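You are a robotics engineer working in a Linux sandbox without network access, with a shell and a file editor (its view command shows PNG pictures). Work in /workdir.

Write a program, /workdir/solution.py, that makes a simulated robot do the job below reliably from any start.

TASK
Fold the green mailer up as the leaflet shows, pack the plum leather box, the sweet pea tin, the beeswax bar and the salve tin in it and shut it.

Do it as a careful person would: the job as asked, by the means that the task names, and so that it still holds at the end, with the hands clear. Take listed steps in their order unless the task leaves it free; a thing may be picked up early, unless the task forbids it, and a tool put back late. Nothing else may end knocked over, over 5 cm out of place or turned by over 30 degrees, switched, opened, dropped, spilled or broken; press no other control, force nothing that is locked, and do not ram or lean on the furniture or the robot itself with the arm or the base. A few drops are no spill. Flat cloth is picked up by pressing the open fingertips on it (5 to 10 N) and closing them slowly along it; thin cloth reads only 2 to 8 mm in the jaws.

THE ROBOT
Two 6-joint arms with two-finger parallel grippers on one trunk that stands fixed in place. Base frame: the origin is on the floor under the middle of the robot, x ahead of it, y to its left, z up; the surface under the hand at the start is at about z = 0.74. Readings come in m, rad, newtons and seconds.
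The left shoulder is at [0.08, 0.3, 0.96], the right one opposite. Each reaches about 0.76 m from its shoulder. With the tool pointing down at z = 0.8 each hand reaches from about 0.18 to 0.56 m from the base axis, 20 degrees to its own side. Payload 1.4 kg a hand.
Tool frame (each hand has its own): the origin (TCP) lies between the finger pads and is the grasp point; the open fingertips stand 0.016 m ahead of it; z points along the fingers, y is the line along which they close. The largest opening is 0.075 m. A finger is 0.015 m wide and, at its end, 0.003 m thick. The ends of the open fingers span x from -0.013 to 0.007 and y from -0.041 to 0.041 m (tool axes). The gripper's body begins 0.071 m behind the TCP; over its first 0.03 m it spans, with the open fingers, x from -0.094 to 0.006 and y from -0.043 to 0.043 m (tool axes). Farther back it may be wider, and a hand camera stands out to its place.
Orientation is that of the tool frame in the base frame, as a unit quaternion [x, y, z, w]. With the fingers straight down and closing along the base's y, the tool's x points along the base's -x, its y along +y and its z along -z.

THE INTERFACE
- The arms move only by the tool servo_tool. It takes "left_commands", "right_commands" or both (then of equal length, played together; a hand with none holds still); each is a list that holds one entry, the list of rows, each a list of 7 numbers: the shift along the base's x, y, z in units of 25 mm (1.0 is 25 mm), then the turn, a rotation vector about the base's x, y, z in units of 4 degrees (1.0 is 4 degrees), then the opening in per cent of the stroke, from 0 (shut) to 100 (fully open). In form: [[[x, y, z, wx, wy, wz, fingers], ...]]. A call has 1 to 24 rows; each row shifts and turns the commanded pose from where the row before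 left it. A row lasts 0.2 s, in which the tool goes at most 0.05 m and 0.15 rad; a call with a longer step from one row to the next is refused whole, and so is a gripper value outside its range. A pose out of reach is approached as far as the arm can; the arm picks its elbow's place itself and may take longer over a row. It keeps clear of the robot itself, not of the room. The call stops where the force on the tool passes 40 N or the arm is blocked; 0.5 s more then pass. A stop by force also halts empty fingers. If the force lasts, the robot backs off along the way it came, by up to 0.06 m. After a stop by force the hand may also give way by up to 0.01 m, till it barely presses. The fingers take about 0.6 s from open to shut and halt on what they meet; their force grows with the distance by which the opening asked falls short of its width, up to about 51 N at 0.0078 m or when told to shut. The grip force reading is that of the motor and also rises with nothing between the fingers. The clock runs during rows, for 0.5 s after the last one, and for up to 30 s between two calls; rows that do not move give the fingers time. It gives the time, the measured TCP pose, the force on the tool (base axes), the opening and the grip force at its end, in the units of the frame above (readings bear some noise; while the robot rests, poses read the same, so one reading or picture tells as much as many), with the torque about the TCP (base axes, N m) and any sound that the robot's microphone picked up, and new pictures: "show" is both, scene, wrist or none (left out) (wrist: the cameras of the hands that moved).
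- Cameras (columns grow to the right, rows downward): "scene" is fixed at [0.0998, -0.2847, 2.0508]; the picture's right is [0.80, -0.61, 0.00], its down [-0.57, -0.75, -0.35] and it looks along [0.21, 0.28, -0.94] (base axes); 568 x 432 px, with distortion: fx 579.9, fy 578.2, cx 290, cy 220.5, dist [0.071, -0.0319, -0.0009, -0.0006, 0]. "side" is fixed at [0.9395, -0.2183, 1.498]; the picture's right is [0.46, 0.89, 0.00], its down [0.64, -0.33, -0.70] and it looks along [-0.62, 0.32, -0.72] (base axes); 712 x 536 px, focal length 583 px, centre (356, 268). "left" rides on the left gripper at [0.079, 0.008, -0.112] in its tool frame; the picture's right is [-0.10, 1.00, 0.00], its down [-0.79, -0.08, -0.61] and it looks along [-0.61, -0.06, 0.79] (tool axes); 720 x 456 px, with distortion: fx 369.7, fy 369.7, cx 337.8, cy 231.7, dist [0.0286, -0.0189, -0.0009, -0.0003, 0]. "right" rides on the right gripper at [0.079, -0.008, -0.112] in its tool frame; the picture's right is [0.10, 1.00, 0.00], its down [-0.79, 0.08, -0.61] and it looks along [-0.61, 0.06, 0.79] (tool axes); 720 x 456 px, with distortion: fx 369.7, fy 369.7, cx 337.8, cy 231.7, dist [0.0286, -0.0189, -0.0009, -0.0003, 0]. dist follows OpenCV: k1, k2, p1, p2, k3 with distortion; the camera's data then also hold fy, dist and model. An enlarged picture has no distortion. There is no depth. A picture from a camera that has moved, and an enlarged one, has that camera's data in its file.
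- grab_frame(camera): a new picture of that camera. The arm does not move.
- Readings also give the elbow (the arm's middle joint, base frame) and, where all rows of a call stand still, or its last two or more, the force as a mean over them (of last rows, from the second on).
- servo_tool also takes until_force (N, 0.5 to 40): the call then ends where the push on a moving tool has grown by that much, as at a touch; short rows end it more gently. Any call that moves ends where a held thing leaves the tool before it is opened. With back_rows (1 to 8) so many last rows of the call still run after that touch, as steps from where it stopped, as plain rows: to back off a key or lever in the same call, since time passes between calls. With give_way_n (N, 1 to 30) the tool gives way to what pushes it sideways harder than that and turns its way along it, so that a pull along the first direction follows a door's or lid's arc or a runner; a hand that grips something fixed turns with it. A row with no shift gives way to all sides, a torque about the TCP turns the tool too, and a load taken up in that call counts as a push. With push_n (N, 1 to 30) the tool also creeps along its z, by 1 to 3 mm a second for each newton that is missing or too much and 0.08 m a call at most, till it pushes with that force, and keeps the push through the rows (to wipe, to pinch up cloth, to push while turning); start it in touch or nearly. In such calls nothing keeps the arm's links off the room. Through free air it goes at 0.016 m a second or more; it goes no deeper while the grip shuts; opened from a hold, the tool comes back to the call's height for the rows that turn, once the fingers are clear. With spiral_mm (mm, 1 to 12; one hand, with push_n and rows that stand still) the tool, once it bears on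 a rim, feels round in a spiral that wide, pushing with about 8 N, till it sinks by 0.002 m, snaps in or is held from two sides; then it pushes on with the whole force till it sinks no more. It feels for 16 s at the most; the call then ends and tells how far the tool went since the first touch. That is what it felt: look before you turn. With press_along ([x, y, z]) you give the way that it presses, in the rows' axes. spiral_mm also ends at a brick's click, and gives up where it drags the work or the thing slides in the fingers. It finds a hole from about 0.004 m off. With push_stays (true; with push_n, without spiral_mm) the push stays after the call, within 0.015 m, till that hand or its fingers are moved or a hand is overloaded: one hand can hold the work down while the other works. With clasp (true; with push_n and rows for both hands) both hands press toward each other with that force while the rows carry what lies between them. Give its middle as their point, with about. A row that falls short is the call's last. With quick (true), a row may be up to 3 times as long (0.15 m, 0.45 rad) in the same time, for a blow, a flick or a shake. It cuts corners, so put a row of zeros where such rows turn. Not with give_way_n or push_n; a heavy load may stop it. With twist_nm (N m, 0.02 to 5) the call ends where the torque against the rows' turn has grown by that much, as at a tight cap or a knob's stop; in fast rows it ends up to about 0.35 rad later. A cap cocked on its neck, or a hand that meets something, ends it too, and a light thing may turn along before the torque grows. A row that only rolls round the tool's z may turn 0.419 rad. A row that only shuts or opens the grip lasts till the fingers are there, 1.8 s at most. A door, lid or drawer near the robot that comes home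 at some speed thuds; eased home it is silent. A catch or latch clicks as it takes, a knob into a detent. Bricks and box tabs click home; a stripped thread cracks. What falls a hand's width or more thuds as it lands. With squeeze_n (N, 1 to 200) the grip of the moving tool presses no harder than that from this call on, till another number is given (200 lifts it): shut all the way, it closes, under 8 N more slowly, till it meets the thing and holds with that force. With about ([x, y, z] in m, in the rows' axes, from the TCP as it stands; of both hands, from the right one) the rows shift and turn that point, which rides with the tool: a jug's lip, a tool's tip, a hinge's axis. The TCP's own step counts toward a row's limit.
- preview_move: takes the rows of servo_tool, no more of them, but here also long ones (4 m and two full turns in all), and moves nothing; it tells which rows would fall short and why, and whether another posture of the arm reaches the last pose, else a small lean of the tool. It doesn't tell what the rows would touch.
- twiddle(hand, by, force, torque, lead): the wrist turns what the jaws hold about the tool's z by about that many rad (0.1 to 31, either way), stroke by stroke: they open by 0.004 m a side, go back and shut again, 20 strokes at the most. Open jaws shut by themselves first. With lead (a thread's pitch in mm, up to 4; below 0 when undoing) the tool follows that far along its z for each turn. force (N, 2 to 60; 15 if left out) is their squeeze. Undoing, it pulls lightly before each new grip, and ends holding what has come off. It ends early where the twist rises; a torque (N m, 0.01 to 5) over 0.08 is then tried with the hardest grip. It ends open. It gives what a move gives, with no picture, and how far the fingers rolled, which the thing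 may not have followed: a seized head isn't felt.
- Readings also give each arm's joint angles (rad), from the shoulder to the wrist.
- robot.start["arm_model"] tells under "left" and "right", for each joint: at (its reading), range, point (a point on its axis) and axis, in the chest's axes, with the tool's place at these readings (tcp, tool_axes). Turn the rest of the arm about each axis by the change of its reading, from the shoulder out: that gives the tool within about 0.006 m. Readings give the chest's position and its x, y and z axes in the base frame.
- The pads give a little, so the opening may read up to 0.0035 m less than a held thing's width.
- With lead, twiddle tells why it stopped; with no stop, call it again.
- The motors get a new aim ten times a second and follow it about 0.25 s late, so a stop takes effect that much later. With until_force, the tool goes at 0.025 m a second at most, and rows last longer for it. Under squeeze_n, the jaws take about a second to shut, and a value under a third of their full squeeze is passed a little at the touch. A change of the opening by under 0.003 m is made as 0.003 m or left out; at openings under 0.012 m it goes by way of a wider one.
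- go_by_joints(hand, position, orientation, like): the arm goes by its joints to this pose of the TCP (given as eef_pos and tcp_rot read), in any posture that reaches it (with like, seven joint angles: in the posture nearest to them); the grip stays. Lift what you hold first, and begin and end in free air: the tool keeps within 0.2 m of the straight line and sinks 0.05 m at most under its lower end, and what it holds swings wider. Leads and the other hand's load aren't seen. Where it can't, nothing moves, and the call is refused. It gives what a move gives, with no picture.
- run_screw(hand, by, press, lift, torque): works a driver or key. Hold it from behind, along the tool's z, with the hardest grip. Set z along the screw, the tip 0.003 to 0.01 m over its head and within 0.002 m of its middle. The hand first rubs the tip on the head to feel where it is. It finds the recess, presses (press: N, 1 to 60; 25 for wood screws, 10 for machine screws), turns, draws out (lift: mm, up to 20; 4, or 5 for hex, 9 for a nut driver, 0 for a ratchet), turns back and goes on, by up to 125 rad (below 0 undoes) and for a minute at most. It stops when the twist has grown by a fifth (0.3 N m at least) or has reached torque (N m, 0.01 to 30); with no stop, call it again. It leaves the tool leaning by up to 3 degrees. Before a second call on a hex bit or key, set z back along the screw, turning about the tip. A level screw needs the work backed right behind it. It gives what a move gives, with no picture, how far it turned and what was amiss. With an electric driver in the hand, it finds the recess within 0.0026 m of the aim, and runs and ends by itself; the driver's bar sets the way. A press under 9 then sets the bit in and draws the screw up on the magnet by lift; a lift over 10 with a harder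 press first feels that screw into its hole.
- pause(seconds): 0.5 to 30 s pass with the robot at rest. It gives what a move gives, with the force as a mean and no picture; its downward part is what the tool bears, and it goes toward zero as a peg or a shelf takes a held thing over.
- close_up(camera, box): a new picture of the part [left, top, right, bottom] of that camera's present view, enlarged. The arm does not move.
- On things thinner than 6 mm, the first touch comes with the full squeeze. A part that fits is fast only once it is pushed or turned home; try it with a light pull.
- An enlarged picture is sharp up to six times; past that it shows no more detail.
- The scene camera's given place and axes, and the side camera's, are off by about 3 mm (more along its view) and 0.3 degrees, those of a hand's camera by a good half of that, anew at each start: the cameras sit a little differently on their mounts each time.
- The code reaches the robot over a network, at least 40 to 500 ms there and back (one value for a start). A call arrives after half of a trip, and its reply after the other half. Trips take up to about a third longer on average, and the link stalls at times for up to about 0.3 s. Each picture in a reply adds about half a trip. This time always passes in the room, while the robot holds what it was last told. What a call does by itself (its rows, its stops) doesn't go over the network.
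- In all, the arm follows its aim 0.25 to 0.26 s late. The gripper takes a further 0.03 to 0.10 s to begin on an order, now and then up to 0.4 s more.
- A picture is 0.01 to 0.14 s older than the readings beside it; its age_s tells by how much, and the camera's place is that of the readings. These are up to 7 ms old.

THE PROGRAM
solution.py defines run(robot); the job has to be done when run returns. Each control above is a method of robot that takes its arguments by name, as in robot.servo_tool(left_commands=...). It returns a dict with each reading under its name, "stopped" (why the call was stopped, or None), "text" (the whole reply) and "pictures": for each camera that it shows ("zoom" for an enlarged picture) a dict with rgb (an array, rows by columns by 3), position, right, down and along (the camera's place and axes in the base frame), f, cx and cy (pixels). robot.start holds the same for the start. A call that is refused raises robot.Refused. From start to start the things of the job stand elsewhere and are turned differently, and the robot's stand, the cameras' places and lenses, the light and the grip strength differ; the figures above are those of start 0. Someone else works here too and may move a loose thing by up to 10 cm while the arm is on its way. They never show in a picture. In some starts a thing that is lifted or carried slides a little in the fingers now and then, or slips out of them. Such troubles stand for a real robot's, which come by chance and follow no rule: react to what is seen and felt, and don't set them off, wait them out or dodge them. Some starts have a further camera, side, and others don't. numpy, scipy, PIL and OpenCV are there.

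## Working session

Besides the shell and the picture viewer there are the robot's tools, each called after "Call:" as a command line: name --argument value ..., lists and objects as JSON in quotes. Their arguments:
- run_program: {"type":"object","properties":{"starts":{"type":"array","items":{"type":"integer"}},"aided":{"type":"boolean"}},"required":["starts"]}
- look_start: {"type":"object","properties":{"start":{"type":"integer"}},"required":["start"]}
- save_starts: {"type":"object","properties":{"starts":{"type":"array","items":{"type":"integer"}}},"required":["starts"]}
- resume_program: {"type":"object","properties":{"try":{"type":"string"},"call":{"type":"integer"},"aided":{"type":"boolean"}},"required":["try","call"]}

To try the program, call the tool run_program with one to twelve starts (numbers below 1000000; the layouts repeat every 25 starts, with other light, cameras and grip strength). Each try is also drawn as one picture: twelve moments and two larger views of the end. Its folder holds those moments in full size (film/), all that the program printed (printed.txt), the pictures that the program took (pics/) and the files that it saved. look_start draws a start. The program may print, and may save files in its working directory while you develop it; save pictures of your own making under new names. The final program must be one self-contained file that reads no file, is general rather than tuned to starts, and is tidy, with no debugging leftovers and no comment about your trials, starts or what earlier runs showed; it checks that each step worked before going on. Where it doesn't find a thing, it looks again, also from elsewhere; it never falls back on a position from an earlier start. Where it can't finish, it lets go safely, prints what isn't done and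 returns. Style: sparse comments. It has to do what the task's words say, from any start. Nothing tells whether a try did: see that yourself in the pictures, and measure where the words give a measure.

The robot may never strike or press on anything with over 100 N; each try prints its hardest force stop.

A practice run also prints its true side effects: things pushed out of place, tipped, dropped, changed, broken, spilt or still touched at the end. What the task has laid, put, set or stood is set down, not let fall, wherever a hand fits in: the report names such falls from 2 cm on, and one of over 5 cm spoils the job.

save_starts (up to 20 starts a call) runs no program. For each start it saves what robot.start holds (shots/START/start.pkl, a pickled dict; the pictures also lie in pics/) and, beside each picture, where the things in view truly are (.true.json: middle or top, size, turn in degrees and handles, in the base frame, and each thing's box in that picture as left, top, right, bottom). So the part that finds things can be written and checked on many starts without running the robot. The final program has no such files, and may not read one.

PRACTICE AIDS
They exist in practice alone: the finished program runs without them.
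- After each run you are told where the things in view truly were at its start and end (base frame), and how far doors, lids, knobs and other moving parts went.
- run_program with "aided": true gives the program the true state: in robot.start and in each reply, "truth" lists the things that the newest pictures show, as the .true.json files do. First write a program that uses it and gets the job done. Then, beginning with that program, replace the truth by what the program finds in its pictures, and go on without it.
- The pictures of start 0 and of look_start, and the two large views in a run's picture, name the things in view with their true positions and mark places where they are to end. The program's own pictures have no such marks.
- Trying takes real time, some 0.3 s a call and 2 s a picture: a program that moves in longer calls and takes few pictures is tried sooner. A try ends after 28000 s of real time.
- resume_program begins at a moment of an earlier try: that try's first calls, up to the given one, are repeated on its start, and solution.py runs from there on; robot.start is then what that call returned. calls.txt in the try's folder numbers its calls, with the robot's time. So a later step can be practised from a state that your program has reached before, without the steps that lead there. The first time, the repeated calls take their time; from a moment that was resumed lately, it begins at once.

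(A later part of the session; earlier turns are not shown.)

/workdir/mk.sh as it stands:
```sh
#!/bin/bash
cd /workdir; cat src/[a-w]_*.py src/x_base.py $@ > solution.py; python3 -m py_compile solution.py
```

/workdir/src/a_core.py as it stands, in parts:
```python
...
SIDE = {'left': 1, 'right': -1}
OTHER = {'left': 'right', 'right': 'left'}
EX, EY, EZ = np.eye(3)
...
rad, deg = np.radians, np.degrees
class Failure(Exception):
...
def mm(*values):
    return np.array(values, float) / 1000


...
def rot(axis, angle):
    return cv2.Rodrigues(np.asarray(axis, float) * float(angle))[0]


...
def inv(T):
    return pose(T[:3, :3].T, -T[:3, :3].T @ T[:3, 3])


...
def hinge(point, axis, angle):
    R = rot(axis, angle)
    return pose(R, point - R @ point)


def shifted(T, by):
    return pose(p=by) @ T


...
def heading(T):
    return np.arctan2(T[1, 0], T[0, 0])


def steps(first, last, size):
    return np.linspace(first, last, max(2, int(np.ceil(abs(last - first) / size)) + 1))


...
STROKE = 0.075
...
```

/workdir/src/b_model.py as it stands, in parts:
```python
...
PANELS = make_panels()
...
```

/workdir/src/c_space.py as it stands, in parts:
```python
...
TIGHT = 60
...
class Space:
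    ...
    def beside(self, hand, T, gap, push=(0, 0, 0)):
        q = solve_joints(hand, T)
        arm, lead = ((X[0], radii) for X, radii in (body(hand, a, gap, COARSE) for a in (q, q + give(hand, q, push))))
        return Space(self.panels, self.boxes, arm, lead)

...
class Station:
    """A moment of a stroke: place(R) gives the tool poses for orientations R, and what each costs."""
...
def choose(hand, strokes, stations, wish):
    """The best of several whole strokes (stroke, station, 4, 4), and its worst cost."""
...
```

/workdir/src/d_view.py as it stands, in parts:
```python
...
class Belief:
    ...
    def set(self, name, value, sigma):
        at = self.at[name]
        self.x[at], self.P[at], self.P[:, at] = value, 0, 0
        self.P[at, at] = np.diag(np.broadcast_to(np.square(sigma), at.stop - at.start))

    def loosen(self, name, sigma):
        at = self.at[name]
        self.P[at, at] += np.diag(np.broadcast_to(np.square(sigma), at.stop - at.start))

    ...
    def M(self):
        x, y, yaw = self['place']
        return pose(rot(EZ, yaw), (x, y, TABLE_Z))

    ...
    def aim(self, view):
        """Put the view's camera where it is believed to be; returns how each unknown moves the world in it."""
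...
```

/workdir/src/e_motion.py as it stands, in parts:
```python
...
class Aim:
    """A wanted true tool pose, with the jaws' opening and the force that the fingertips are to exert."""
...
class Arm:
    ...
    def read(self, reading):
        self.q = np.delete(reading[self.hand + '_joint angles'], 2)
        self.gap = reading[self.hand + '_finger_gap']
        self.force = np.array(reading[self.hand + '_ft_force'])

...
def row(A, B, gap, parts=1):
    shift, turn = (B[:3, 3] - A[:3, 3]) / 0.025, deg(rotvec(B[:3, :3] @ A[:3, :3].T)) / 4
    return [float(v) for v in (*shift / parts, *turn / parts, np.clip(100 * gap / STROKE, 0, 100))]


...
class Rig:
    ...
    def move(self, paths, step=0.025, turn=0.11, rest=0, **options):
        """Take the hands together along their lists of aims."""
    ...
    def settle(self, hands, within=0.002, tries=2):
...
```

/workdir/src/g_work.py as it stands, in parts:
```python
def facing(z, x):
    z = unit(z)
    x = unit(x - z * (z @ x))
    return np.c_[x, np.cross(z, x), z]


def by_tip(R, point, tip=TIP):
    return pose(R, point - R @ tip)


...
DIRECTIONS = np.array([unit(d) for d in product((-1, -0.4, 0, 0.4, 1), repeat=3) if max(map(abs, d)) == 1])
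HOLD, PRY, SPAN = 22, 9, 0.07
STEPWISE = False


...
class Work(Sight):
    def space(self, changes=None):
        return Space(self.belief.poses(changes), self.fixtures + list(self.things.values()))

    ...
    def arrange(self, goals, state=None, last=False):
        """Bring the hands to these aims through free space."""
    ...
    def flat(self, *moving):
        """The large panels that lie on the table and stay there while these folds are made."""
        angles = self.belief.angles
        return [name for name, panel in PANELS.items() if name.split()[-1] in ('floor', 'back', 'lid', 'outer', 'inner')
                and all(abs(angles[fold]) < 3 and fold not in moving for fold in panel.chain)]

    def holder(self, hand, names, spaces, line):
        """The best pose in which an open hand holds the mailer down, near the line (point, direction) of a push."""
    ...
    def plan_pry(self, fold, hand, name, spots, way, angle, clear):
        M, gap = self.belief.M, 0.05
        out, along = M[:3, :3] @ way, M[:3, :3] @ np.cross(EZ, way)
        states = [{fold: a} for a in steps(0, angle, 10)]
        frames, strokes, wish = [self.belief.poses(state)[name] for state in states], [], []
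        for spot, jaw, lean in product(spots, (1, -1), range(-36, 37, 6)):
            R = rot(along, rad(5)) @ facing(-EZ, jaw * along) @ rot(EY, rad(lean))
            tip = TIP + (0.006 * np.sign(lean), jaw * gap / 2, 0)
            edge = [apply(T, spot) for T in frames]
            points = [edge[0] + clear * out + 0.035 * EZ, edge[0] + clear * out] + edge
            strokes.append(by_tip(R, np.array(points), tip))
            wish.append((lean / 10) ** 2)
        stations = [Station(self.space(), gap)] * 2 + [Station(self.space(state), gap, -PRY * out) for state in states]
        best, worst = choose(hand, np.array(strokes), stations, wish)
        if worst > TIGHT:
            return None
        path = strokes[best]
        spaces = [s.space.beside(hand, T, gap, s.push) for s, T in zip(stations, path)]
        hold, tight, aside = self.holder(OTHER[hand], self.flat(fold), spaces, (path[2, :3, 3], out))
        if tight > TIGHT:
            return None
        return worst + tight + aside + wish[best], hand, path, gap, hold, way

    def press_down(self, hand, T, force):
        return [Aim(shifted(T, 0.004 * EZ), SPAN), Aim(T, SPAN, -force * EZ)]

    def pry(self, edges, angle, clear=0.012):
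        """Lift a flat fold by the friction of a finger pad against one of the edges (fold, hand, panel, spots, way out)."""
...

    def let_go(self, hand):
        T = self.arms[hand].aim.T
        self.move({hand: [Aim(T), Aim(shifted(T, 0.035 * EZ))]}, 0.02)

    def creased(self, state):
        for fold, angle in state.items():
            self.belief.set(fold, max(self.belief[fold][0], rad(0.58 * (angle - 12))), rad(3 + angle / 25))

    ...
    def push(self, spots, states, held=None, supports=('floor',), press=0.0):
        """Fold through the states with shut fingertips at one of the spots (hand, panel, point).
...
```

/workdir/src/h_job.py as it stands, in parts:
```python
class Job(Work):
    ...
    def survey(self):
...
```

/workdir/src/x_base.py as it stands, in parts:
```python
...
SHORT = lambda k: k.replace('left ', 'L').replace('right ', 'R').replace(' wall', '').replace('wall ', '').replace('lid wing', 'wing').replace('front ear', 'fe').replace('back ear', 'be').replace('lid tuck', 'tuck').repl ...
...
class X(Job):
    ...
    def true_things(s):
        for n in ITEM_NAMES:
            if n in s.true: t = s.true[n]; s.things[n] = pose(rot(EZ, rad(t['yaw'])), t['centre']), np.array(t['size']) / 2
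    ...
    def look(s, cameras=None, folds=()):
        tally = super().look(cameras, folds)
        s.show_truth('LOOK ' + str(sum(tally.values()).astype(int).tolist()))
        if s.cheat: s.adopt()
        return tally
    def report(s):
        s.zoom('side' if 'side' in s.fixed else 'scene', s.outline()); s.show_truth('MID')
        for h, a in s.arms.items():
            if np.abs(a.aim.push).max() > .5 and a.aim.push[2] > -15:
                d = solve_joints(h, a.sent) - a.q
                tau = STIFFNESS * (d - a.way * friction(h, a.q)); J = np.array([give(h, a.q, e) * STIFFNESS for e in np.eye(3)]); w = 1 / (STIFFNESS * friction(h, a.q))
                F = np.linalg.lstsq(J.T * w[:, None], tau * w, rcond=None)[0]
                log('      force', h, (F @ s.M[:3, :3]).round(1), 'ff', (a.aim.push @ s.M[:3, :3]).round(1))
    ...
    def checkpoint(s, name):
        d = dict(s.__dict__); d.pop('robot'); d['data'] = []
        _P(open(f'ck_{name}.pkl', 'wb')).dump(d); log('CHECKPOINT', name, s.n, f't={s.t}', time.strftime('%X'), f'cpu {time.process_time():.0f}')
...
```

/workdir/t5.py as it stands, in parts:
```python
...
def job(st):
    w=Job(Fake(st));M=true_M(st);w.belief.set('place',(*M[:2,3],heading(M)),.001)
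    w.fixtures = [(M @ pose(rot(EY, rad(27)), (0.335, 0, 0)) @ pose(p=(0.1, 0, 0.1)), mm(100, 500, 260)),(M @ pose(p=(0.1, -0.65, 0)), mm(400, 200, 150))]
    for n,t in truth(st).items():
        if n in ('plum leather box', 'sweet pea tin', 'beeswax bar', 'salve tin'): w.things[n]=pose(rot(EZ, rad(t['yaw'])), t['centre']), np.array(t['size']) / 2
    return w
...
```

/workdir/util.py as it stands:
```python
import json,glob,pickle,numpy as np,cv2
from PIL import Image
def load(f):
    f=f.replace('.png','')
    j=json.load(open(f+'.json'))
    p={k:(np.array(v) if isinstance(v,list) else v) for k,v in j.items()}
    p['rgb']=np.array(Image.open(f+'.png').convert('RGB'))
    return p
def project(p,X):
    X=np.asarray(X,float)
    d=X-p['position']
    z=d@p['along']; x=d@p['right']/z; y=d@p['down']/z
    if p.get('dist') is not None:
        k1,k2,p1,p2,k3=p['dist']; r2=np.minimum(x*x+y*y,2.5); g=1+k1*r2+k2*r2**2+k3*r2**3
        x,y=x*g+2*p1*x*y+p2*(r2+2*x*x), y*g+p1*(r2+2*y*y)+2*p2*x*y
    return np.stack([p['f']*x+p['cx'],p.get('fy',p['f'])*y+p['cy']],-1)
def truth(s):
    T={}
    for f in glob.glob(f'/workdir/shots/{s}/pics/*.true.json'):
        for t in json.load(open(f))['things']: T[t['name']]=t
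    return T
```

Call:
run_program --starts '[2,3,16]' --aided true

```text
start 2: the program ran to its end; ended at 37 s after 24 calls; force stops 0; side effects: none; picture: runs/021_start2/film.png
truly, at the start (base frame, m): green mailer middle [0.376, 0.053, 0.741], turned -93.0 degrees; plum leather box middle [0.579, -0.196, 0.749], turned 85.0 degrees; green mailer inside top [0.38, 0.053, 0.743], turned -93.0 degrees; sweet pea tin middle [0.381, 0.348, 0.748], turned 174.0 degrees; beeswax bar middle [0.437, 0.411, 0.748], turned 12.0 degrees; salve tin middle [0.448, -0.283, 0.749], turned 20.0 degrees; green mailer right outer wall middle [0.369, -0.089, 0.741], turned to 0.0 degrees (shut 90.0, open 0.0); green mailer right front ear middle [0.27, -0.076, 0.741], turned to -0.0 degrees (shut 90.0, open 0.0); green mailer right wall top middle [0.367, -0.126, 0.741], turned to 0.0 degrees (shut 90.0, open 0.0); green mailer right inner wall middle [0.365, -0.163, 0.741], turned to 0.0 degrees (shut 90.0, open 0.0); green mailer right back ear middle [0.468, -0.087, 0.741], turned to 0.0 degrees (shut 90.0, open 0.0); green mailer front wall middle [0.276, 0.058, 0.741], turned to 0.0 degrees (shut 90.0, open 0.0); green mailer left front ear middle [0.284, 0.193, 0.741], turned to -0.0 degrees (shut 90.0, open 0.0); green mailer left outer wall middle [0.384, 0.196, 0.741], turned to 0.0 degrees (shut 90.0, open 0.0); green mailer left wall top middle [0.386, 0.233, 0.741], turned to 0.0 degrees (shut 90.0, open 0.0); green mailer back wall middle [0.477, 0.048, 0.741], turned to -0.0 degrees (shut 90.0, open 0.0)
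truly, at the end (base frame, m): green mailer middle [0.376, 0.053, 0.742], turned -93.0 degrees; plum leather box middle [0.579, -0.196, 0.749], turned 85.0 degrees; green mailer inside top [0.38, 0.053, 0.743], turned -93.0 degrees; sweet pea tin middle [0.381, 0.348, 0.748], turned 174.0 degrees; beeswax bar middle [0.437, 0.411, 0.748], turned 12.0 degrees; salve tin middle [0.448, -0.283, 0.749], turned 20.0 degrees; green mailer left lid wing middle [0.583, 0.165, 0.742], turned to 0.1 degrees (shut 90.0, open 0.0); green mailer lid middle [0.575, 0.043, 0.741], turned to 0.0 degrees (shut 90.0, open 0.0); green mailer left back ear middle [0.482, 0.183, 0.742], turned to 0.0 degrees (shut 90.0, open 0.0); green mailer right lid wing middle [0.57, -0.079, 0.742], turned to 0.0 degrees (shut 90.0, open 0.0); green mailer back wall middle [0.477, 0.048, 0.742], turned to -0.0 degrees (shut 90.0, open 0.0); green mailer right back ear middle [0.468, -0.087, 0.742], turned to 0.0 degrees (shut 90.0, open 0.0); green mailer tuck flap middle [0.671, 0.038, 0.742], turned to 0.0 degrees (shut 90.0, open 0.0); green mailer left outer wall middle [0.384, 0.196, 0.742], turned to 0.0 degrees (shut 90.0, open 0.0); green mailer left wall top middle [0.386, 0.233, 0.742], turned to -0.0 degrees (shut 90.0, open 0.0); green mailer right outer wall middle [0.369, -0.089, 0.742], turned to -0.0 degrees (shut 90.0, open 0.0)
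truly, parts that move: green mailer right outer wall turns from 90 (shut) to 0 (open) degrees: 0 at the start, 0 to 0 on the way, -0 at the end; green mailer right front ear turns from 90 (shut) to 0 (open) degrees: -0 at the start, -0 to -0 on the way, -0 at the end; green mailer right wall top turns from 90 (shut) to 0 (open) degrees: 0 at the start, 0 to 0 on the way, 0 at the end; green mailer right inner wall turns from 90 (shut) to 0 (open) degrees: 0 at the start, 0 to 0 on the way, 0 at the end; green mailer right back ear turns from 90 (shut) to 0 (open) degrees: 0 at the start, 0 to 0 on the way, 0 at the end; green mailer front wall turns from 90 (shut) to 0 (open) degrees: 0 at the start, 0 to 0 on the way, 0 at the end; green mailer left front ear turns from 90 (shut) to 0 (open) degrees: -0 at the start, -0 to -0 on the way, -0 at the end; green mailer left outer wall turns from 90 (shut) to 0 (open) degrees: 0 at the start, 0 to 0 on the way, 0 at the end

start 3: the program ran to its end; ended at 39 s after 33 calls; force stops 0; side effects: none; picture: runs/021_start3/film.png
truly, at the start (base frame, m): green mailer middle [0.345, 0.069, 0.741], turned -101.0 degrees; plum leather box middle [0.273, -0.259, 0.749], turned 51.0 degrees; green mailer inside top [0.349, 0.068, 0.743], turned -101.0 degrees; sweet pea tin middle [0.563, 0.361, 0.748], turned 32.0 degrees; beeswax bar middle [0.267, 0.359, 0.748], turned 65.0 degrees; salve tin middle [0.377, -0.264, 0.749], turned -146.0 degrees; green mailer right front ear middle [0.223, -0.045, 0.741], turned to -0.0 degrees (shut 90.0, open 0.0); green mailer right outer wall middle [0.319, -0.071, 0.741], turned to 0.0 degrees (shut 90.0, open 0.0); green mailer left outer wall middle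 [0.372, 0.209, 0.741], turned to 0.0 degrees (shut 90.0, open 0.0); green mailer left front ear middle [0.273, 0.22, 0.741], turned to -0.0 degrees (shut 90.0, open 0.0); green mailer right wall top middle [0.312, -0.108, 0.741], turned to 0.0 degrees (shut 90.0, open 0.0); green mailer left wall top middle [0.379, 0.245, 0.741], turned to 0.0 degrees (shut 90.0, open 0.0); green mailer right inner wall middle [0.305, -0.144, 0.741], turned to 0.0 degrees (shut 90.0, open 0.0); green mailer left inner wall middle [0.386, 0.282, 0.741], turned to 0.0 degrees (shut 90.0, open 0.0); green mailer front wall middle [0.247, 0.088, 0.741], turned to 0.0 degrees (shut 90.0, open 0.0); green mailer left back ear middle [0.468, 0.183, 0.741], turned to 0.0 degrees (shut 90.0, open 0.0)
truly, at the end (base frame, m): green mailer middle [0.345, 0.069, 0.742], turned -101.0 degrees; plum leather box middle [0.273, -0.259, 0.749], turned 51.0 degrees; green mailer inside top [0.349, 0.068, 0.743], turned -101.0 degrees; sweet pea tin middle [0.563, 0.361, 0.748], turned 32.0 degrees; beeswax bar middle [0.267, 0.359, 0.748], turned 65.0 degrees; salve tin middle [0.377, -0.264, 0.749], turned -146.0 degrees; green mailer back wall middle [0.444, 0.05, 0.742], turned to -0.0 degrees (shut 90.0, open 0.0); green mailer left lid wing middle [0.565, 0.151, 0.742], turned to 0.1 degrees (shut 90.0, open 0.0); green mailer left back ear middle [0.468, 0.183, 0.742], turned to 0.0 degrees (shut 90.0, open 0.0); green mailer right lid wing middle [0.519, -0.089, 0.743], turned to 4.2 degrees (shut 90.0, open 0.0); green mailer lid middle [0.541, 0.031, 0.741], turned to 0.0 degrees (shut 90.0, open 0.0); green mailer right back ear middle [0.418, -0.082, 0.742], turned to 0.0 degrees (shut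 90.0, open 0.0); green mailer left outer wall middle [0.372, 0.209, 0.742], turned to 0.0 degrees (shut 90.0, open 0.0); green mailer tuck flap middle [0.635, 0.013, 0.742], turned to 0.0 degrees (shut 90.0, open 0.0); green mailer left wall top middle [0.379, 0.245, 0.742], turned to -0.0 degrees (shut 90.0, open 0.0); green mailer left inner wall middle [0.386, 0.282, 0.742], turned to -0.0 degrees (shut 90.0, open 0.0)
truly, parts that move: green mailer right front ear turns from 90 (shut) to 0 (open) degrees: -0 at the start, -0 to -0 on the way, -0 at the end; green mailer right outer wall turns from 90 (shut) to 0 (open) degrees: 0 at the start, 0 to 0 on the way, -0 at the end; green mailer left outer wall turns from 90 (shut) to 0 (open) degrees: 0 at the start, 0 to 0 on the way, 0 at the end; green mailer left front ear turns from 90 (shut) to 0 (open) degrees: -0 at the start, -0 to -0 on the way, -0 at the end; green mailer right wall top turns from 90 (shut) to 0 (open) degrees: 0 at the start, 0 to 0 on the way, 0 at the end; green mailer left wall top turns from 90 (shut) to 0 (open) degrees: 0 at the start, 0 to 0 on the way, -0 at the end; green mailer right inner wall turns from 90 (shut) to 0 (open) degrees: 0 at the start, 0 to 0 on the way, 0 at the end; green mailer left inner wall turns from 90 (shut) to 0 (open) degrees: 0 at the start, 0 to 0 on the way, -0 at the end

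start 16: the program ran to its end; ended at 33 s after 24 calls; force stops 0; side effects: none; picture: runs/021_start16/film.png
truly, at the start (base frame, m): green mailer middle [0.422, 0.034, 0.741], turned -95.0 degrees; plum leather box middle [0.501, -0.251, 0.749], turned 174.0 degrees; green mailer inside top [0.426, 0.033, 0.743], turned -95.0 degrees; sweet pea tin middle [0.384, 0.361, 0.748], turned 96.0 degrees; beeswax bar middle [0.592, 0.256, 0.748], turned 4.0 degrees; salve tin middle [0.313, -0.167, 0.749], turned -135.0 degrees; green mailer right front ear middle [0.312, -0.092, 0.741], turned to -0.0 degrees (shut 90.0, open 0.0); green mailer right outer wall middle [0.41, -0.108, 0.741], turned to 0.0 degrees (shut 90.0, open 0.0); green mailer right wall top middle [0.407, -0.146, 0.741], turned to 0.0 degrees (shut 90.0, open 0.0); green mailer right inner wall middle [0.404, -0.182, 0.741], turned to 0.0 degrees (shut 90.0, open 0.0); green mailer front wall middle [0.322, 0.042, 0.741], turned to 0.0 degrees (shut 90.0, open 0.0); green mailer left front ear middle [0.335, 0.176, 0.741], turned to -0.0 degrees (shut 90.0, open 0.0); green mailer left outer wall middle [0.434, 0.176, 0.741], turned to 0.0 degrees (shut 90.0, open 0.0); green mailer right back ear middle [0.51, -0.109, 0.741], turned to 0.0 degrees (shut 90.0, open 0.0); green mailer left wall top middle [0.437, 0.213, 0.741], turned to 0.0 degrees (shut 90.0, open 0.0); green mailer left inner wall middle [0.44, 0.25, 0.741], turned to 0.0 degrees (shut 90.0, open 0.0)
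truly, at the end (base frame, m): green mailer middle [0.422, 0.034, 0.742], turned -95.0 degrees; plum leather box middle [0.501, -0.251, 0.749], turned 174.0 degrees; green mailer inside top [0.426, 0.033, 0.743], turned -95.0 degrees; sweet pea tin middle [0.384, 0.361, 0.748], turned 96.0 degrees; beeswax bar middle [0.592, 0.256, 0.748], turned 4.0 degrees; salve tin middle [0.313, -0.167, 0.749], turned -135.0 degrees; green mailer left back ear middle [0.532, 0.16, 0.742], turned to 0.0 degrees (shut 90.0, open 0.0); green mailer back wall middle [0.523, 0.025, 0.742], turned to -0.0 degrees (shut 90.0, open 0.0); green mailer right lid wing middle [0.612, -0.105, 0.742], turned to 0.0 degrees (shut 90.0, open 0.0); green mailer left lid wing middle [0.632, 0.139, 0.742], turned to 0.1 degrees (shut 90.0, open 0.0); green mailer lid middle [0.621, 0.017, 0.741], turned to 0.0 degrees (shut 90.0, open 0.0); green mailer right back ear middle [0.51, -0.109, 0.742], turned to 0.0 degrees (shut 90.0, open 0.0); green mailer left outer wall middle [0.434, 0.176, 0.742], turned to 0.0 degrees (shut 90.0, open 0.0); green mailer left wall top middle [0.437, 0.213, 0.742], turned to -0.0 degrees (shut 90.0, open 0.0); green mailer tuck flap middle [0.716, 0.009, 0.742], turned to 0.0 degrees (shut 90.0, open 0.0); green mailer left inner wall middle [0.44, 0.25, 0.742], turned to -0.0 degrees (shut 90.0, open 0.0)
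truly, parts that move: green mailer right front ear turns from 90 (shut) to 0 (open) degrees: -0 at the start, -0 to -0 on the way, -0 at the end; green mailer right outer wall turns from 90 (shut) to 0 (open) degrees: 0 at the start, 0 to 0 on the way, -0 at the end; green mailer right wall top turns from 90 (shut) to 0 (open) degrees: 0 at the start, 0 to 0 on the way, 0 at the end; green mailer right inner wall turns from 90 (shut) to 0 (open) degrees: 0 at the start, 0 to 0 on the way, 0 at the end; green mailer front wall turns from 90 (shut) to 0 (open) degrees: 0 at the start, 0 to 0 on the way, 0 at the end; green mailer left front ear turns from 90 (shut) to 0 (open) degrees: -0 at the start, -0 to -0 on the way, -0 at the end; green mailer left outer wall turns from 90 (shut) to 0 (open) degrees: 0 at the start, 0 to 0 on the way, 0 at the end; green mailer right back ear turns from 90 (shut) to 0 (open) degrees: 0 at the start, 0 to 0 on the way, 0 at the end
```

```bash
cd /workdir; for d in runs/021*; do echo == $d; cut -c1-200 $d/log.txt | sed -n '/CHECKPOINT survey/,$p'; done
```

```text
== runs/021_start16
CHECKPOINT survey 9 t=11.7 18:32:05 cpu 3
{'left': array([ 0.2, -0.2,  0.9, -0.4,  1.2, -1.5]), 'right': array([ 0.2, -0.2,  1.2, -1.2, -1.2,  0.9])}
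10 18s l [122, 66, 34] e[-3, 1, -4] F[-10, 3, 0] g70 r [193, -144, 31] e[-1, -2, -3] F[-10, -3, 0] g50  
   LOOK [85, 81] 11 18s dM [0.1, -5.0] 0.1  
12 20s l [123, 65, 10] e[-2, 1, -5] F[-1, 0, 3] g70 r [188, -146, 2] e[-6, -3, -6] F[0, 0, 3] g50  
13 21s r [194, -144, 3] e[0, -2, -5] F[-6, -1, 2] g50  
14 22s r [194, -142, 5] e[0, 0, -3] F[9, 4, -2] g50  
15 24s l [120, 68, -6] e[-5, 3, -8] F[-4, 1, 25] g70 r [191, -142, 0] e[-3, 0, 0] F[-5, -1, 8] g50  
16 26s r [190, -119, 2] e[-5, 11, 2] F[-10, -10, 4] g50  
17 28s r [164, -54, 23] e[-24, 44, -25] F[-11, -6, 0] g50  
   MID 18 28s dM [0.1, -5.0] 0.1  
      force right [-2.4 -2.1  6.8] ff [-0.   7.  -5.8]
19 30s r [190, -108, 79] e[0, 3, -3] F[-1, -1, -2] g50  
20 32s l [129, 66, 38] e[4, 2, 1] F[1, 0, -2] g70  
   LOOK [1031, 954] 24 32s dM [1.2, -3.3] -0.4  
CHECKPOINT pry 24 t=31.9 18:33:08 cpu 4
END 18:33:08 cpu 4
== runs/021_start2
CHECKPOINT survey 9 t=12.9 18:32:09 cpu 3
{'left': array([-0.1,  0. ,  0.4, -0. ,  0.2, -2.3]), 'right': array([-0. ,  0. ,  0.9, -0.9, -1.5,  2.1])}
10 20s l [147, 65, 33] e[-3, 1, -5] F[-10, 4, 0] g70 r [191, -146, 31] e[-3, -3, -4] F[-8, -4, 0] g50  
   LOOK [78, 77] 11 20s dM [0.4, -5.1] 0.3  
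12 21s l [144, 66, 9] e[-6, 2, -6] F[-3, 1, 1] g70 r [191, -145, 5] e[-3, -2, -3] F[1, 1, 2] g50  
13 22s r [194, -142, 4] e[-1, 0, -4] F[8, 5, -1] g50  
14 23s r [192, -143, 6] e[-2, -1, -2] F[6, 3, -3] g50  
15 25s l [144, 68, -4] e[-6, 4, -7] F[-1, 0, 24] g70 r [190, -144, 0] e[-4, -2, 0] F[3, 3, 8] g50  
16 27s r [188, -120, 2] e[-6, 10, 1] F[-8, -9, 2] g51  
17 30s r [168, -56, 27] e[-19, 42, -20] F[-9, -6, 0] g50  
   MID 18 30s dM [0.4, -5.1] 0.3  
      force right [-0.6 -0.9  3.2] ff [-0.   7.  -5.8]
19 32s r [187, -112, 81] e[-1, 0, -1] F[0, -1, -3] g50  
20 34s l [153, 67, 37] e[3, 3, -1] F[-2, 0, -2] g70  
   LOOK [886, 819] 24 34s dM [0.7, -3.5] -0.3  
CHECKPOINT pry 24 t=34.4 18:33:18 cpu 4
END 18:33:18 cpu 4
== runs/021_start3
CHECKPOINT survey 9 t=12.9 18:32:08 cpu 3
{'left': array([ 1.3, -1.5,  1.9, -4.9, -1.5, -1.2]), 'right': array([-0.6,  1.4, -0.6,  0.8,  1.5, -7.3])}
10 19s l [145, 66, 32] e[-5, 2, -6] F[-10, 3, 0] g70 r [193, -144, 35] e[-1, -2, -2] F[-8, -3, 0] g50  
   LOOK [85, 76] 11 19s dM [-7.8, 9.2] 1.4  
12 21s l [139, 65, 8] e[-10, 1, -7] F[-3, 2, 2] g70 r [190, -147, 6] e[-4, -5, -4] F[-1, 0, 2] g50  
13 22s r [191, -142, 6] e[-3, 0, -3] F[7, 3, -1] g50  
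14 22s r [193, -143, 8] e[-1, 0, -1] F[3, 2, -2] g50  
15 24s l [138, 66, 6] e[-12, 2, 3] F[-7, 5, 29] g69 r [190, -145, -3] e[-3, -3, -4] F[2, 1, 4] g50  
16 26s r [189, -122, -1] e[-5, 8, -3] F[-8, -8, 1] g51  
17 27s r [189, -121, 3] e[0, 1, -6] F[0, -8, -2] g51  
   MID 18 27s dM [-7.8, 9.2] 1.4  Rwing:5(-0)
      force right [-0.2  8.6  1. ] ff [-0.   9.1  0. ]
19 29s r [189, -120, 9] e[0, -2, -10] F[-1, -8, -2] g51  
   MID 20 29s dM [-7.8, 9.2] 1.4  Rwing:8(-0)
      force right [-0.8  8.   1.5] ff [-0.   9.  -1.5]
21 30s r [189, -118, 18] e[0, -3, -11] F[-2, -10, -2] g51  
   MID 22 30s dM [-7.8, 9.2] 1.4  Rwing:18(-0)
      force right [-0.8  7.8  1.5] ff [ 0.   8.6 -3.1]
23 32s r [183, -66, 35] e[-6, 41, -2] F[-9, -3, 1] g50  
   MID 24 32s dM [-7.8, 9.2] 1.4  Rwing:4(-0)
      force right [0.4 0.4 3.1] ff [ 0.   7.9 -4.5]
25 34s r [183, -62, 31] e[-6, 38, -13] F[-8, -4, 0] g50  
   MID 26 34s dM [-7.8, 9.2] 1.4  Rwing:4(-0)
      force right [ 0.  -0.6  1.9] ff [ 0.   7.  -5.8]
   MID 27 34s dM [-7.8, 9.2] 1.4  Rwing:4(-0)
      force right [ 0.  -0.6  1.9] ff [ 0.   7.  -5.8]
28 36s r [190, -115, 78] e[1, -1, -2] F[-1, 0, -3] g50  
29 38s l [150, 63, 36] e[0, -1, -2] F[0, 1, -2] g70  
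   LOOK [879, 651] 33 38s dM [-5.4, 7.3] 0.9  Rwing:4
CHECKPOINT pry 33 t=37.9 18:33:42 cpu 4
END 18:33:42 cpu 4
```

```bash
cd /workdir
python3 - <<'E'
p='/workdir/src/g_work.py';s=open(p).read()
s=s.replace("HOLD, PRY, SPAN = 22, 9, 0.07","HOLD, PRY, SPAN = 20, 5, 0.07")
s=s.replace("range(-36, 37, 6)):","range(-12, 13, 4)):").replace("wish.append((lean / 10) ** 2)","wish.append((lean / 3) ** 2)")
s=s.replace("    def let_go(",'''    def hoist(self, hand, wall, angle):
        """Start a wall's fold by taking its raised ear by both edges and turning it."""
        ear, s, way = f'{hand} {wall} ear', SIDE[hand], -PANELS[wall].axis[1]
        before, arm, other = self.belief.M, self.arms[hand], OTHER[hand]
        angles = steps(0, angle, 12)
        turns = np.array([hinge(PANELS[wall].point, PANELS[wall].axis, rad(a)) for a in angles])
        leans = range(-12, 13, 4)
        grips = [by_tip(rot(EX, rad(lean)) @ facing(-EZ, x * EY), mm(100 * way, 135 * s, 3.3 + 0.1 * abs(lean)))
                 for x in (1, -1) for lean in leans]
        strokes = np.array([before @ np.concatenate([[shifted(T, 0.03 * EZ)], turns @ T]) for T in grips])
        stations = [Station(self.space(), STROKE)] + [Station(self.space({wall: a}), 0.061) for a in angles]
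        best, worst = choose(hand, strokes, stations, [(lean / 5) ** 2 for lean in leans] * 2)
        path = strokes[best]
        spaces = [station.space.beside(hand, T, STROKE) for station, T in zip(stations, path)]
        hold, tight, _ = self.holder(other, self.flat(wall), spaces, (path[1, :3, 3], before[:3, 0]))
        log('hoist', best, worst, tight)
        if max(worst, tight) > TIGHT:
            raise Failure(f'no hand can take the {ear}')
        self.arrange({hand: Aim(path[0], STROKE), other: Aim(shifted(hold, 0.035 * EZ), SPAN)})
        self.look([hand])
        path, hold = (self.belief.M @ inv(before) @ T for T in (path, hold))
        self.move({hand: [Aim(shifted(path[1], 0.014 * EZ))], other: [Aim(shifted(hold, 0.012 * EZ))]}, 0.015)
        self.settle([hand], 0.003)
        self.move({hand: [Aim(path[1], STROKE, -1.5 * EZ)], other: self.press_down(other, hold, 12)}, 0.006)
        self.move({hand: [Aim(path[1], 0, -EZ)]}, rest=3, squeeze_n=SQUEEZE)
        self.report()
        if arm.gap > 0.05:
            self.move({hand: [Aim(T, 0, EZ) for T in path[2:]]}, 0.01, 0.07)
            self.report()
            self.creased({wall: angle})
        T = arm.aim.T
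        self.move({hand: [Aim(T, STROKE)]}, squeeze_n=200)
        self.move({hand: [Aim(shifted(T, -0.035 * T[:3, 2]))]}, 0.015)
        self.let_go(other)

    def let_go(''')
s=s.replace("STEPWISE = False","STEPWISE = False\nSQUEEZE = 15")
open(p,'w').write(s)
E
cat > exp.py <<'E'
@guard
def run(robot):
    x=X(robot); x.true_things()
    x.survey(); x.checkpoint('survey')
    for k in range(3):
        x.belief.loosen('place',[.002,.002,.01])
        ear=x.pry([(h+' back ear',h,h+' back ear',[mm(a,s*166.6,0) for a in (88,96,104)],s*EY) for h,s in SIDE.items()],34)
        x.belief.loosen('place',[.003,.003,.02]); x.belief.loosen(ear,rad(6))
        x.look(folds=[ear]); x.belief.set(ear,rad(x.ang[SHORT(ear)]),.01); x.checkpoint('pry')
        if x.belief.angles[ear]>6: break
    else: return
    x.hoist(ear.split()[0],'back',36)
    x.belief.loosen('place',[.003,.003,.02]); x.belief.loosen(ear,rad(3)); x.belief.loosen('back',rad(5))
    x.look(folds=['back']); x.belief.set('back',rad(x.ang['back']),.01); x.checkpoint('hoist')
    if x.belief.angles['back']<6: return
    S=[{'back':a} for a in steps(x.belief.angles['back']-1,165,13)]
    x.push([(h,h+' wing',mm(208,s*132,0)) for h,s in SIDE.items()],S,9,press=1)
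    x.belief.loosen('place',[.005,.005,.04]); x.belief.loosen('back',rad(10)); x.belief.loosen('lid',rad(3))
    x.look(folds=['back']); x.checkpoint('back')
E
./mk.sh exp.py; cat > t6.py <<'E'
from t5 import *
log=print
import dev; dev.log=print
class Stop(Exception): pass
for st in range(25):
    w=job(st);M=w.belief.M;row=[];t=time.time()
    def stop(*a,**k): raise Stop
    w.arrange=stop
    dev.log=lambda *a: row.append([round(float(v)) for v in a[1:]])
    for h,s in SIDE.items():
        ear=h+' back ear'
        a=w.plan_pry(ear,h,ear,[mm(x,s*166.6,0) for x in (88,96,104)],s*EY,34,.012)
        row.append(a and (round(a[0]),round(deg(np.arccos(-a[2][0][2,2])))))
        w.belief.set(ear,rad(11),.01)
        try: w.hoist(h,'back',36)
        except (Stop,Failure): pass
        w.belief.set(ear,0,.01)
    print(st,M[:2,3],round(deg(heading(M))),row,round(time.time()-t,1))
E
python3 t6.py
```

```text
0 [0.307 0.091] 25 [(0, 5), [3, 0, 0], (2, 6), [3, 0, 0]] 0.6
1 [0.306 0.019] -25 [(0, 5), [3, 0, 0], (0, 5), [10, 0, 0]] 0.5
2 [0.376 0.053] -3 [(0, 5), [3, 0, 0], (0, 5), [10, 0, 0]] 0.5
3 [0.345 0.069] -11 [(0, 5), [3, 0, 0], (0, 5), [10, 0, 0]] 0.6
4 [ 0.302 -0.008] -4 [(0, 5), [3, 0, 0], (0, 5), [10, 0, 0]] 0.6
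5 [ 0.435 -0.029] 3 [(2, 6), [2, 0, 0], (2, 6), [3, 0, 0]] 0.5
6 [0.415 0.062] 9 [(1, 5), [3, 0, 0], (7, 9), [4, 0, 0]] 0.5
7 [ 0.341 -0.006] -11 [(0, 5), [3, 0, 0], (0, 5), [10, 0, 0]] 0.6
8 [ 0.434 -0.129] -11 [None, [3, 10000, 2], (5, 5), [3, 0, 0]] 0.2
9 [ 0.378 -0.022] 15 [(0, 5), [3, 0, 0], (0, 5), [3, 0, 2]] 0.6
10 [ 0.371 -0.09 ] -14 [(7, 9), [10, 0, 0], (1, 5), [10, 0, 0]] 0.5
11 [0.319 0.061] 21 [(0, 5), [3, 0, 0], (0, 5), [3, 0, 0]] 0.6
12 [ 0.347 -0.072] 16 [(0, 5), [3, 0, 0], (0, 5), [3, 0, 0]] 0.6
13 [ 0.386 -0.133] 19 [(0, 5), [3, 0, 6], (0, 5), [3, 0, 0]] 0.5
14 [0.333 0.052] 2 [(0, 5), [3, 0, 0], (0, 5), [10, 0, 0]] 0.6
15 [0.312 0.016] 24 [(0, 5), [3, 0, 0], (0, 5), [3, 0, 0]] 0.6
16 [0.422 0.034] -5 [(2, 6), [3, 0, 0], (0, 5), [10, 0, 0]] 0.5
17 [0.42 0.08] 26 [(2, 5), [3, 0, 2], None, [3, 10000, 0]] 0.3
18 [0.419 0.033] -12 [(2, 6), [3, 0, 0], (0, 5), [10, 0, 0]] 0.5
19 [ 0.34 -0.02] 5 [(0, 5), [3, 0, 0], (0, 5), [3, 0, 0]] 0.6
20 [0.453 0.027] 27 [(2, 5), [3, 0, 2], None, [3, 10000, 0]] 0.3
21 [ 0.363 -0.022] -2 [(0, 5), [3, 0, 0], (0, 5), [3, 0, 0]] 0.6
22 [ 0.38  -0.007] 1 [(0, 5), [3, 0, 0], (0, 5), [3, 0, 0]] 0.6
23 [0.35  0.087] -23 [(0, 5), [3, 0, 0], (0, 5), [10, 0, 0]] 0.6
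24 [0.36  0.037] -22 [(0, 5), [3, 0, 0], (0, 5), [10, 0, 0]] 0.6
```

Call:
run_program --starts '[2,3,16]' --aided true

```text
start 2: the program ran to its end; ended at 58 s after 43 calls; force stops 0; side effects: none; picture: runs/022_start2/film.png
truly, at the start (base frame, m): green mailer middle [0.376, 0.053, 0.741], turned -93.0 degrees; plum leather box middle [0.579, -0.196, 0.749], turned 85.0 degrees; green mailer inside top [0.38, 0.053, 0.743], turned -93.0 degrees; sweet pea tin middle [0.381, 0.348, 0.748], turned 174.0 degrees; beeswax bar middle [0.437, 0.411, 0.748], turned 12.0 degrees; salve tin middle [0.448, -0.283, 0.749], turned 20.0 degrees; green mailer right outer wall middle [0.369, -0.089, 0.741], turned to 0.0 degrees (shut 90.0, open 0.0); green mailer right front ear middle [0.27, -0.076, 0.741], turned to -0.0 degrees (shut 90.0, open 0.0); green mailer right wall top middle [0.367, -0.126, 0.741], turned to 0.0 degrees (shut 90.0, open 0.0); green mailer right inner wall middle [0.365, -0.163, 0.741], turned to 0.0 degrees (shut 90.0, open 0.0); green mailer right back ear middle [0.468, -0.087, 0.741], turned to 0.0 degrees (shut 90.0, open 0.0); green mailer front wall middle [0.276, 0.058, 0.741], turned to 0.0 degrees (shut 90.0, open 0.0); green mailer left front ear middle [0.284, 0.193, 0.741], turned to -0.0 degrees (shut 90.0, open 0.0); green mailer left outer wall middle [0.384, 0.196, 0.741], turned to 0.0 degrees (shut 90.0, open 0.0); green mailer left wall top middle [0.386, 0.233, 0.741], turned to 0.0 degrees (shut 90.0, open 0.0); green mailer back wall middle [0.477, 0.048, 0.741], turned to -0.0 degrees (shut 90.0, open 0.0)
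truly, at the end (base frame, m): green mailer middle [0.376, 0.053, 0.742], turned -93.0 degrees; plum leather box middle [0.579, -0.196, 0.749], turned 85.0 degrees; green mailer inside top [0.38, 0.053, 0.743], turned -93.0 degrees; sweet pea tin middle [0.381, 0.348, 0.748], turned 174.0 degrees; beeswax bar middle [0.437, 0.411, 0.748], turned 12.0 degrees; salve tin middle [0.448, -0.283, 0.749], turned 20.0 degrees; green mailer right back ear middle [0.467, -0.086, 0.753], turned to 11.7 degrees (shut 90.0, open 0.0); green mailer right outer wall middle [0.369, -0.089, 0.742], turned to -0.0 degrees (shut 90.0, open 0.0); green mailer right wall top middle [0.367, -0.126, 0.742], turned to 0.0 degrees (shut 90.0, open 0.0); green mailer front wall middle [0.276, 0.059, 0.742], turned to 0.2 degrees (shut 90.0, open 0.0); green mailer right inner wall middle [0.365, -0.163, 0.742], turned to 0.0 degrees (shut 90.0, open 0.0); green mailer left outer wall middle [0.384, 0.196, 0.742], turned to 0.0 degrees (shut 90.0, open 0.0); green mailer back wall middle [0.476, 0.048, 0.747], turned to 9.1 degrees (shut 90.0, open 0.0); green mailer left front ear middle [0.284, 0.193, 0.742], turned to -0.0 degrees (shut 90.0, open 0.0); green mailer right lid wing middle [0.568, -0.08, 0.761], turned to 0.0 degrees (shut 90.0, open 0.0); green mailer left wall top middle [0.386, 0.233, 0.742], turned to -0.0 degrees (shut 90.0, open 0.0)
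truly, parts that move: green mailer right outer wall turns from 90 (shut) to 0 (open) degrees: 0 at the start, 0 to 0 on the way, -0 at the end; green mailer right front ear turns from 90 (shut) to 0 (open) degrees: -0 at the start, -0 to -0 on the way, -0 at the end; green mailer right wall top turns from 90 (shut) to 0 (open) degrees: 0 at the start, 0 to 0 on the way, 0 at the end; green mailer right inner wall turns from 90 (shut) to 0 (open) degrees: 0 at the start, 0 to 0 on the way, 0 at the end; green mailer right back ear turns from 90 (shut) to 0 (open) degrees: 0 at the start, 0 to 30.9 on the way, 11.7 at the end; green mailer front wall turns from 90 (shut) to 0 (open) degrees: 0 at the start, 0 to 0.2 on the way, 0.2 at the end; green mailer left front ear turns from 90 (shut) to 0 (open) degrees: -0 at the start, -0 to -0 on the way, -0 at the end; green mailer left outer wall turns from 90 (shut) to 0 (open) degrees: 0 at the start, 0 to 0 on the way, 0 at the end

start 3: the program ran to its end; ended at 40 s after 30 calls; force stops 1, the hardest at 40 N; side effects: gift box is still touched; picture: runs/022_start3/film.png
truly, at the start (base frame, m): green mailer middle [0.345, 0.069, 0.741], turned -101.0 degrees; plum leather box middle [0.273, -0.259, 0.749], turned 51.0 degrees; green mailer inside top [0.349, 0.068, 0.743], turned -101.0 degrees; sweet pea tin middle [0.563, 0.361, 0.748], turned 32.0 degrees; beeswax bar middle [0.267, 0.359, 0.748], turned 65.0 degrees; salve tin middle [0.377, -0.264, 0.749], turned -146.0 degrees; green mailer right front ear middle [0.223, -0.045, 0.741], turned to -0.0 degrees (shut 90.0, open 0.0); green mailer right outer wall middle [0.319, -0.071, 0.741], turned to 0.0 degrees (shut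 90.0, open 0.0); green mailer left outer wall middle [0.372, 0.209, 0.741], turned to 0.0 degrees (shut 90.0, open 0.0); green mailer left front ear middle [0.273, 0.22, 0.741], turned to -0.0 degrees (shut 90.0, open 0.0); green mailer right wall top middle [0.312, -0.108, 0.741], turned to 0.0 degrees (shut 90.0, open 0.0); green mailer left wall top middle [0.379, 0.245, 0.741], turned to 0.0 degrees (shut 90.0, open 0.0); green mailer right inner wall middle [0.305, -0.144, 0.741], turned to 0.0 degrees (shut 90.0, open 0.0); green mailer left inner wall middle [0.386, 0.282, 0.741], turned to 0.0 degrees (shut 90.0, open 0.0); green mailer front wall middle [0.247, 0.088, 0.741], turned to 0.0 degrees (shut 90.0, open 0.0); green mailer left back ear middle [0.468, 0.183, 0.741], turned to 0.0 degrees (shut 90.0, open 0.0)
truly, at the end (base frame, m): green mailer middle [0.345, 0.069, 0.741], turned -101.0 degrees; plum leather box middle [0.273, -0.259, 0.749], turned 51.0 degrees; green mailer inside top [0.349, 0.068, 0.743], turned -101.0 degrees; sweet pea tin middle [0.563, 0.361, 0.748], turned 32.0 degrees; beeswax bar middle [0.267, 0.359, 0.748], turned 65.0 degrees; salve tin middle [0.377, -0.264, 0.749], turned -146.0 degrees; green mailer left back ear middle [0.468, 0.182, 0.745], turned to 6.8 degrees (shut 90.0, open 0.0); green mailer right outer wall middle [0.319, -0.071, 0.742], turned to 0.0 degrees (shut 90.0, open 0.0); green mailer right back ear middle [0.418, -0.082, 0.742], turned to 0.0 degrees (shut 90.0, open 0.0); green mailer left outer wall middle [0.372, 0.209, 0.741], turned to -0.0 degrees (shut 90.0, open 0.0); green mailer left lid wing middle [0.565, 0.152, 0.742], turned to 0.0 degrees (shut 90.0, open 0.0); green mailer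 back wall middle [0.444, 0.05, 0.741], turned to -0.0 degrees (shut 90.0, open 0.0); green mailer left wall top middle [0.379, 0.245, 0.742], turned to 0.0 degrees (shut 90.0, open 0.0); green mailer right wall top middle [0.312, -0.108, 0.742], turned to -0.0 degrees (shut 90.0, open 0.0); green mailer left inner wall middle [0.386, 0.282, 0.742], turned to -0.0 degrees (shut 90.0, open 0.0); green mailer right front ear middle [0.223, -0.045, 0.742], turned to 0.0 degrees (shut 90.0, open 0.0)
truly, parts that move: green mailer right front ear turns from 90 (shut) to 0 (open) degrees: -0 at the start, -0 to -0 on the way, 0 at the end; green mailer right outer wall turns from 90 (shut) to 0 (open) degrees: 0 at the start, 0 to 0 on the way, 0 at the end; green mailer left outer wall turns from 90 (shut) to 0 (open) degrees: 0 at the start, 0 to 0 on the way, -0 at the end; green mailer left front ear turns from 90 (shut) to 0 (open) degrees: -0 at the start, -0 to -0 on the way, -0 at the end; green mailer right wall top turns from 90 (shut) to 0 (open) degrees: 0 at the start, 0 to 0 on the way, -0 at the end; green mailer left wall top turns from 90 (shut) to 0 (open) degrees: 0 at the start, 0 to 0 on the way, 0 at the end; green mailer right inner wall turns from 90 (shut) to 0 (open) degrees: 0 at the start, 0 to 0 on the way, 0 at the end; green mailer left inner wall turns from 90 (shut) to 0 (open) degrees: 0 at the start, 0 to 0 on the way, -0 at the end

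start 16: the program ran to its end; ended at 43 s after 32 calls; force stops 0; side effects: gift box is still touched; picture: runs/022_start16/film.png
truly, at the start (base frame, m): green mailer middle [0.422, 0.034, 0.741], turned -95.0 degrees; plum leather box middle [0.501, -0.251, 0.749], turned 174.0 degrees; green mailer inside top [0.426, 0.033, 0.743], turned -95.0 degrees; sweet pea tin middle [0.384, 0.361, 0.748], turned 96.0 degrees; beeswax bar middle [0.592, 0.256, 0.748], turned 4.0 degrees; salve tin middle [0.313, -0.167, 0.749], turned -135.0 degrees; green mailer right front ear middle [0.312, -0.092, 0.741], turned to -0.0 degrees (shut 90.0, open 0.0); green mailer right outer wall middle [0.41, -0.108, 0.741], turned to 0.0 degrees (shut 90.0, open 0.0); green mailer right wall top middle [0.407, -0.146, 0.741], turned to 0.0 degrees (shut 90.0, open 0.0); green mailer right inner wall middle [0.404, -0.182, 0.741], turned to 0.0 degrees (shut 90.0, open 0.0); green mailer front wall middle [0.322, 0.042, 0.741], turned to 0.0 degrees (shut 90.0, open 0.0); green mailer left front ear middle [0.335, 0.176, 0.741], turned to -0.0 degrees (shut 90.0, open 0.0); green mailer left outer wall middle [0.434, 0.176, 0.741], turned to 0.0 degrees (shut 90.0, open 0.0); green mailer right back ear middle [0.51, -0.109, 0.741], turned to 0.0 degrees (shut 90.0, open 0.0); green mailer left wall top middle [0.437, 0.213, 0.741], turned to 0.0 degrees (shut 90.0, open 0.0); green mailer left inner wall middle [0.44, 0.25, 0.741], turned to 0.0 degrees (shut 90.0, open 0.0)
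truly, at the end (base frame, m): green mailer middle [0.425, 0.033, 0.741], turned -94.0 degrees; plum leather box middle [0.501, -0.251, 0.749], turned 174.0 degrees; green mailer inside top [0.429, 0.033, 0.743], turned -94.0 degrees; sweet pea tin middle [0.384, 0.361, 0.748], turned 96.0 degrees; beeswax bar middle [0.592, 0.256, 0.748], turned 4.0 degrees; salve tin middle [0.313, -0.167, 0.749], turned -135.0 degrees; green mailer right back ear middle [0.515, -0.106, 0.751], turned to 17.4 degrees (shut 90.0, open 0.0); green mailer right outer wall middle [0.415, -0.109, 0.742], turned to 0.0 degrees (shut 90.0, open 0.0); green mailer front wall middle [0.324, 0.04, 0.742], turned to 0.0 degrees (shut 90.0, open 0.0); green mailer right wall top middle [0.413, -0.146, 0.742], turned to 0.1 degrees (shut 90.0, open 0.0); green mailer left outer wall middle [0.434, 0.176, 0.742], turned to 0.0 degrees (shut 90.0, open 0.0); green mailer right inner wall middle [0.411, -0.183, 0.742], turned to 0.0 degrees (shut 90.0, open 0.0); green mailer left front ear middle [0.334, 0.174, 0.742], turned to 0.0 degrees (shut 90.0, open 0.0); green mailer right lid wing middle [0.617, -0.102, 0.742], turned to -0.1 degrees (shut 90.0, open 0.0); green mailer back wall middle [0.525, 0.027, 0.742], turned to 0.3 degrees (shut 90.0, open 0.0); green mailer left wall top middle [0.436, 0.213, 0.742], turned to -0.0 degrees (shut 90.0, open 0.0)
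truly, parts that move: green mailer right front ear turns from 90 (shut) to 0 (open) degrees: -0 at the start, -0 to -0 on the way, -0 at the end; green mailer right outer wall turns from 90 (shut) to 0 (open) degrees: 0 at the start, 0 to 0 on the way, 0 at the end; green mailer right wall top turns from 90 (shut) to 0 (open) degrees: 0 at the start, 0 to 0.1 on the way, 0.1 at the end; green mailer right inner wall turns from 90 (shut) to 0 (open) degrees: 0 at the start, 0 to 0 on the way, 0 at the end; green mailer front wall turns from 90 (shut) to 0 (open) degrees: 0 at the start, 0 to 0 on the way, 0 at the end; green mailer left front ear turns from 90 (shut) to 0 (open) degrees: -0 at the start, -0 to -0 on the way, 0 at the end; green mailer left outer wall turns from 90 (shut) to 0 (open) degrees: 0 at the start, 0 to 0 on the way, 0 at the end; green mailer right back ear turns from 90 (shut) to 0 (open) degrees: 0 at the start, 0 to 29.5 on the way, 17.4 at the end
```

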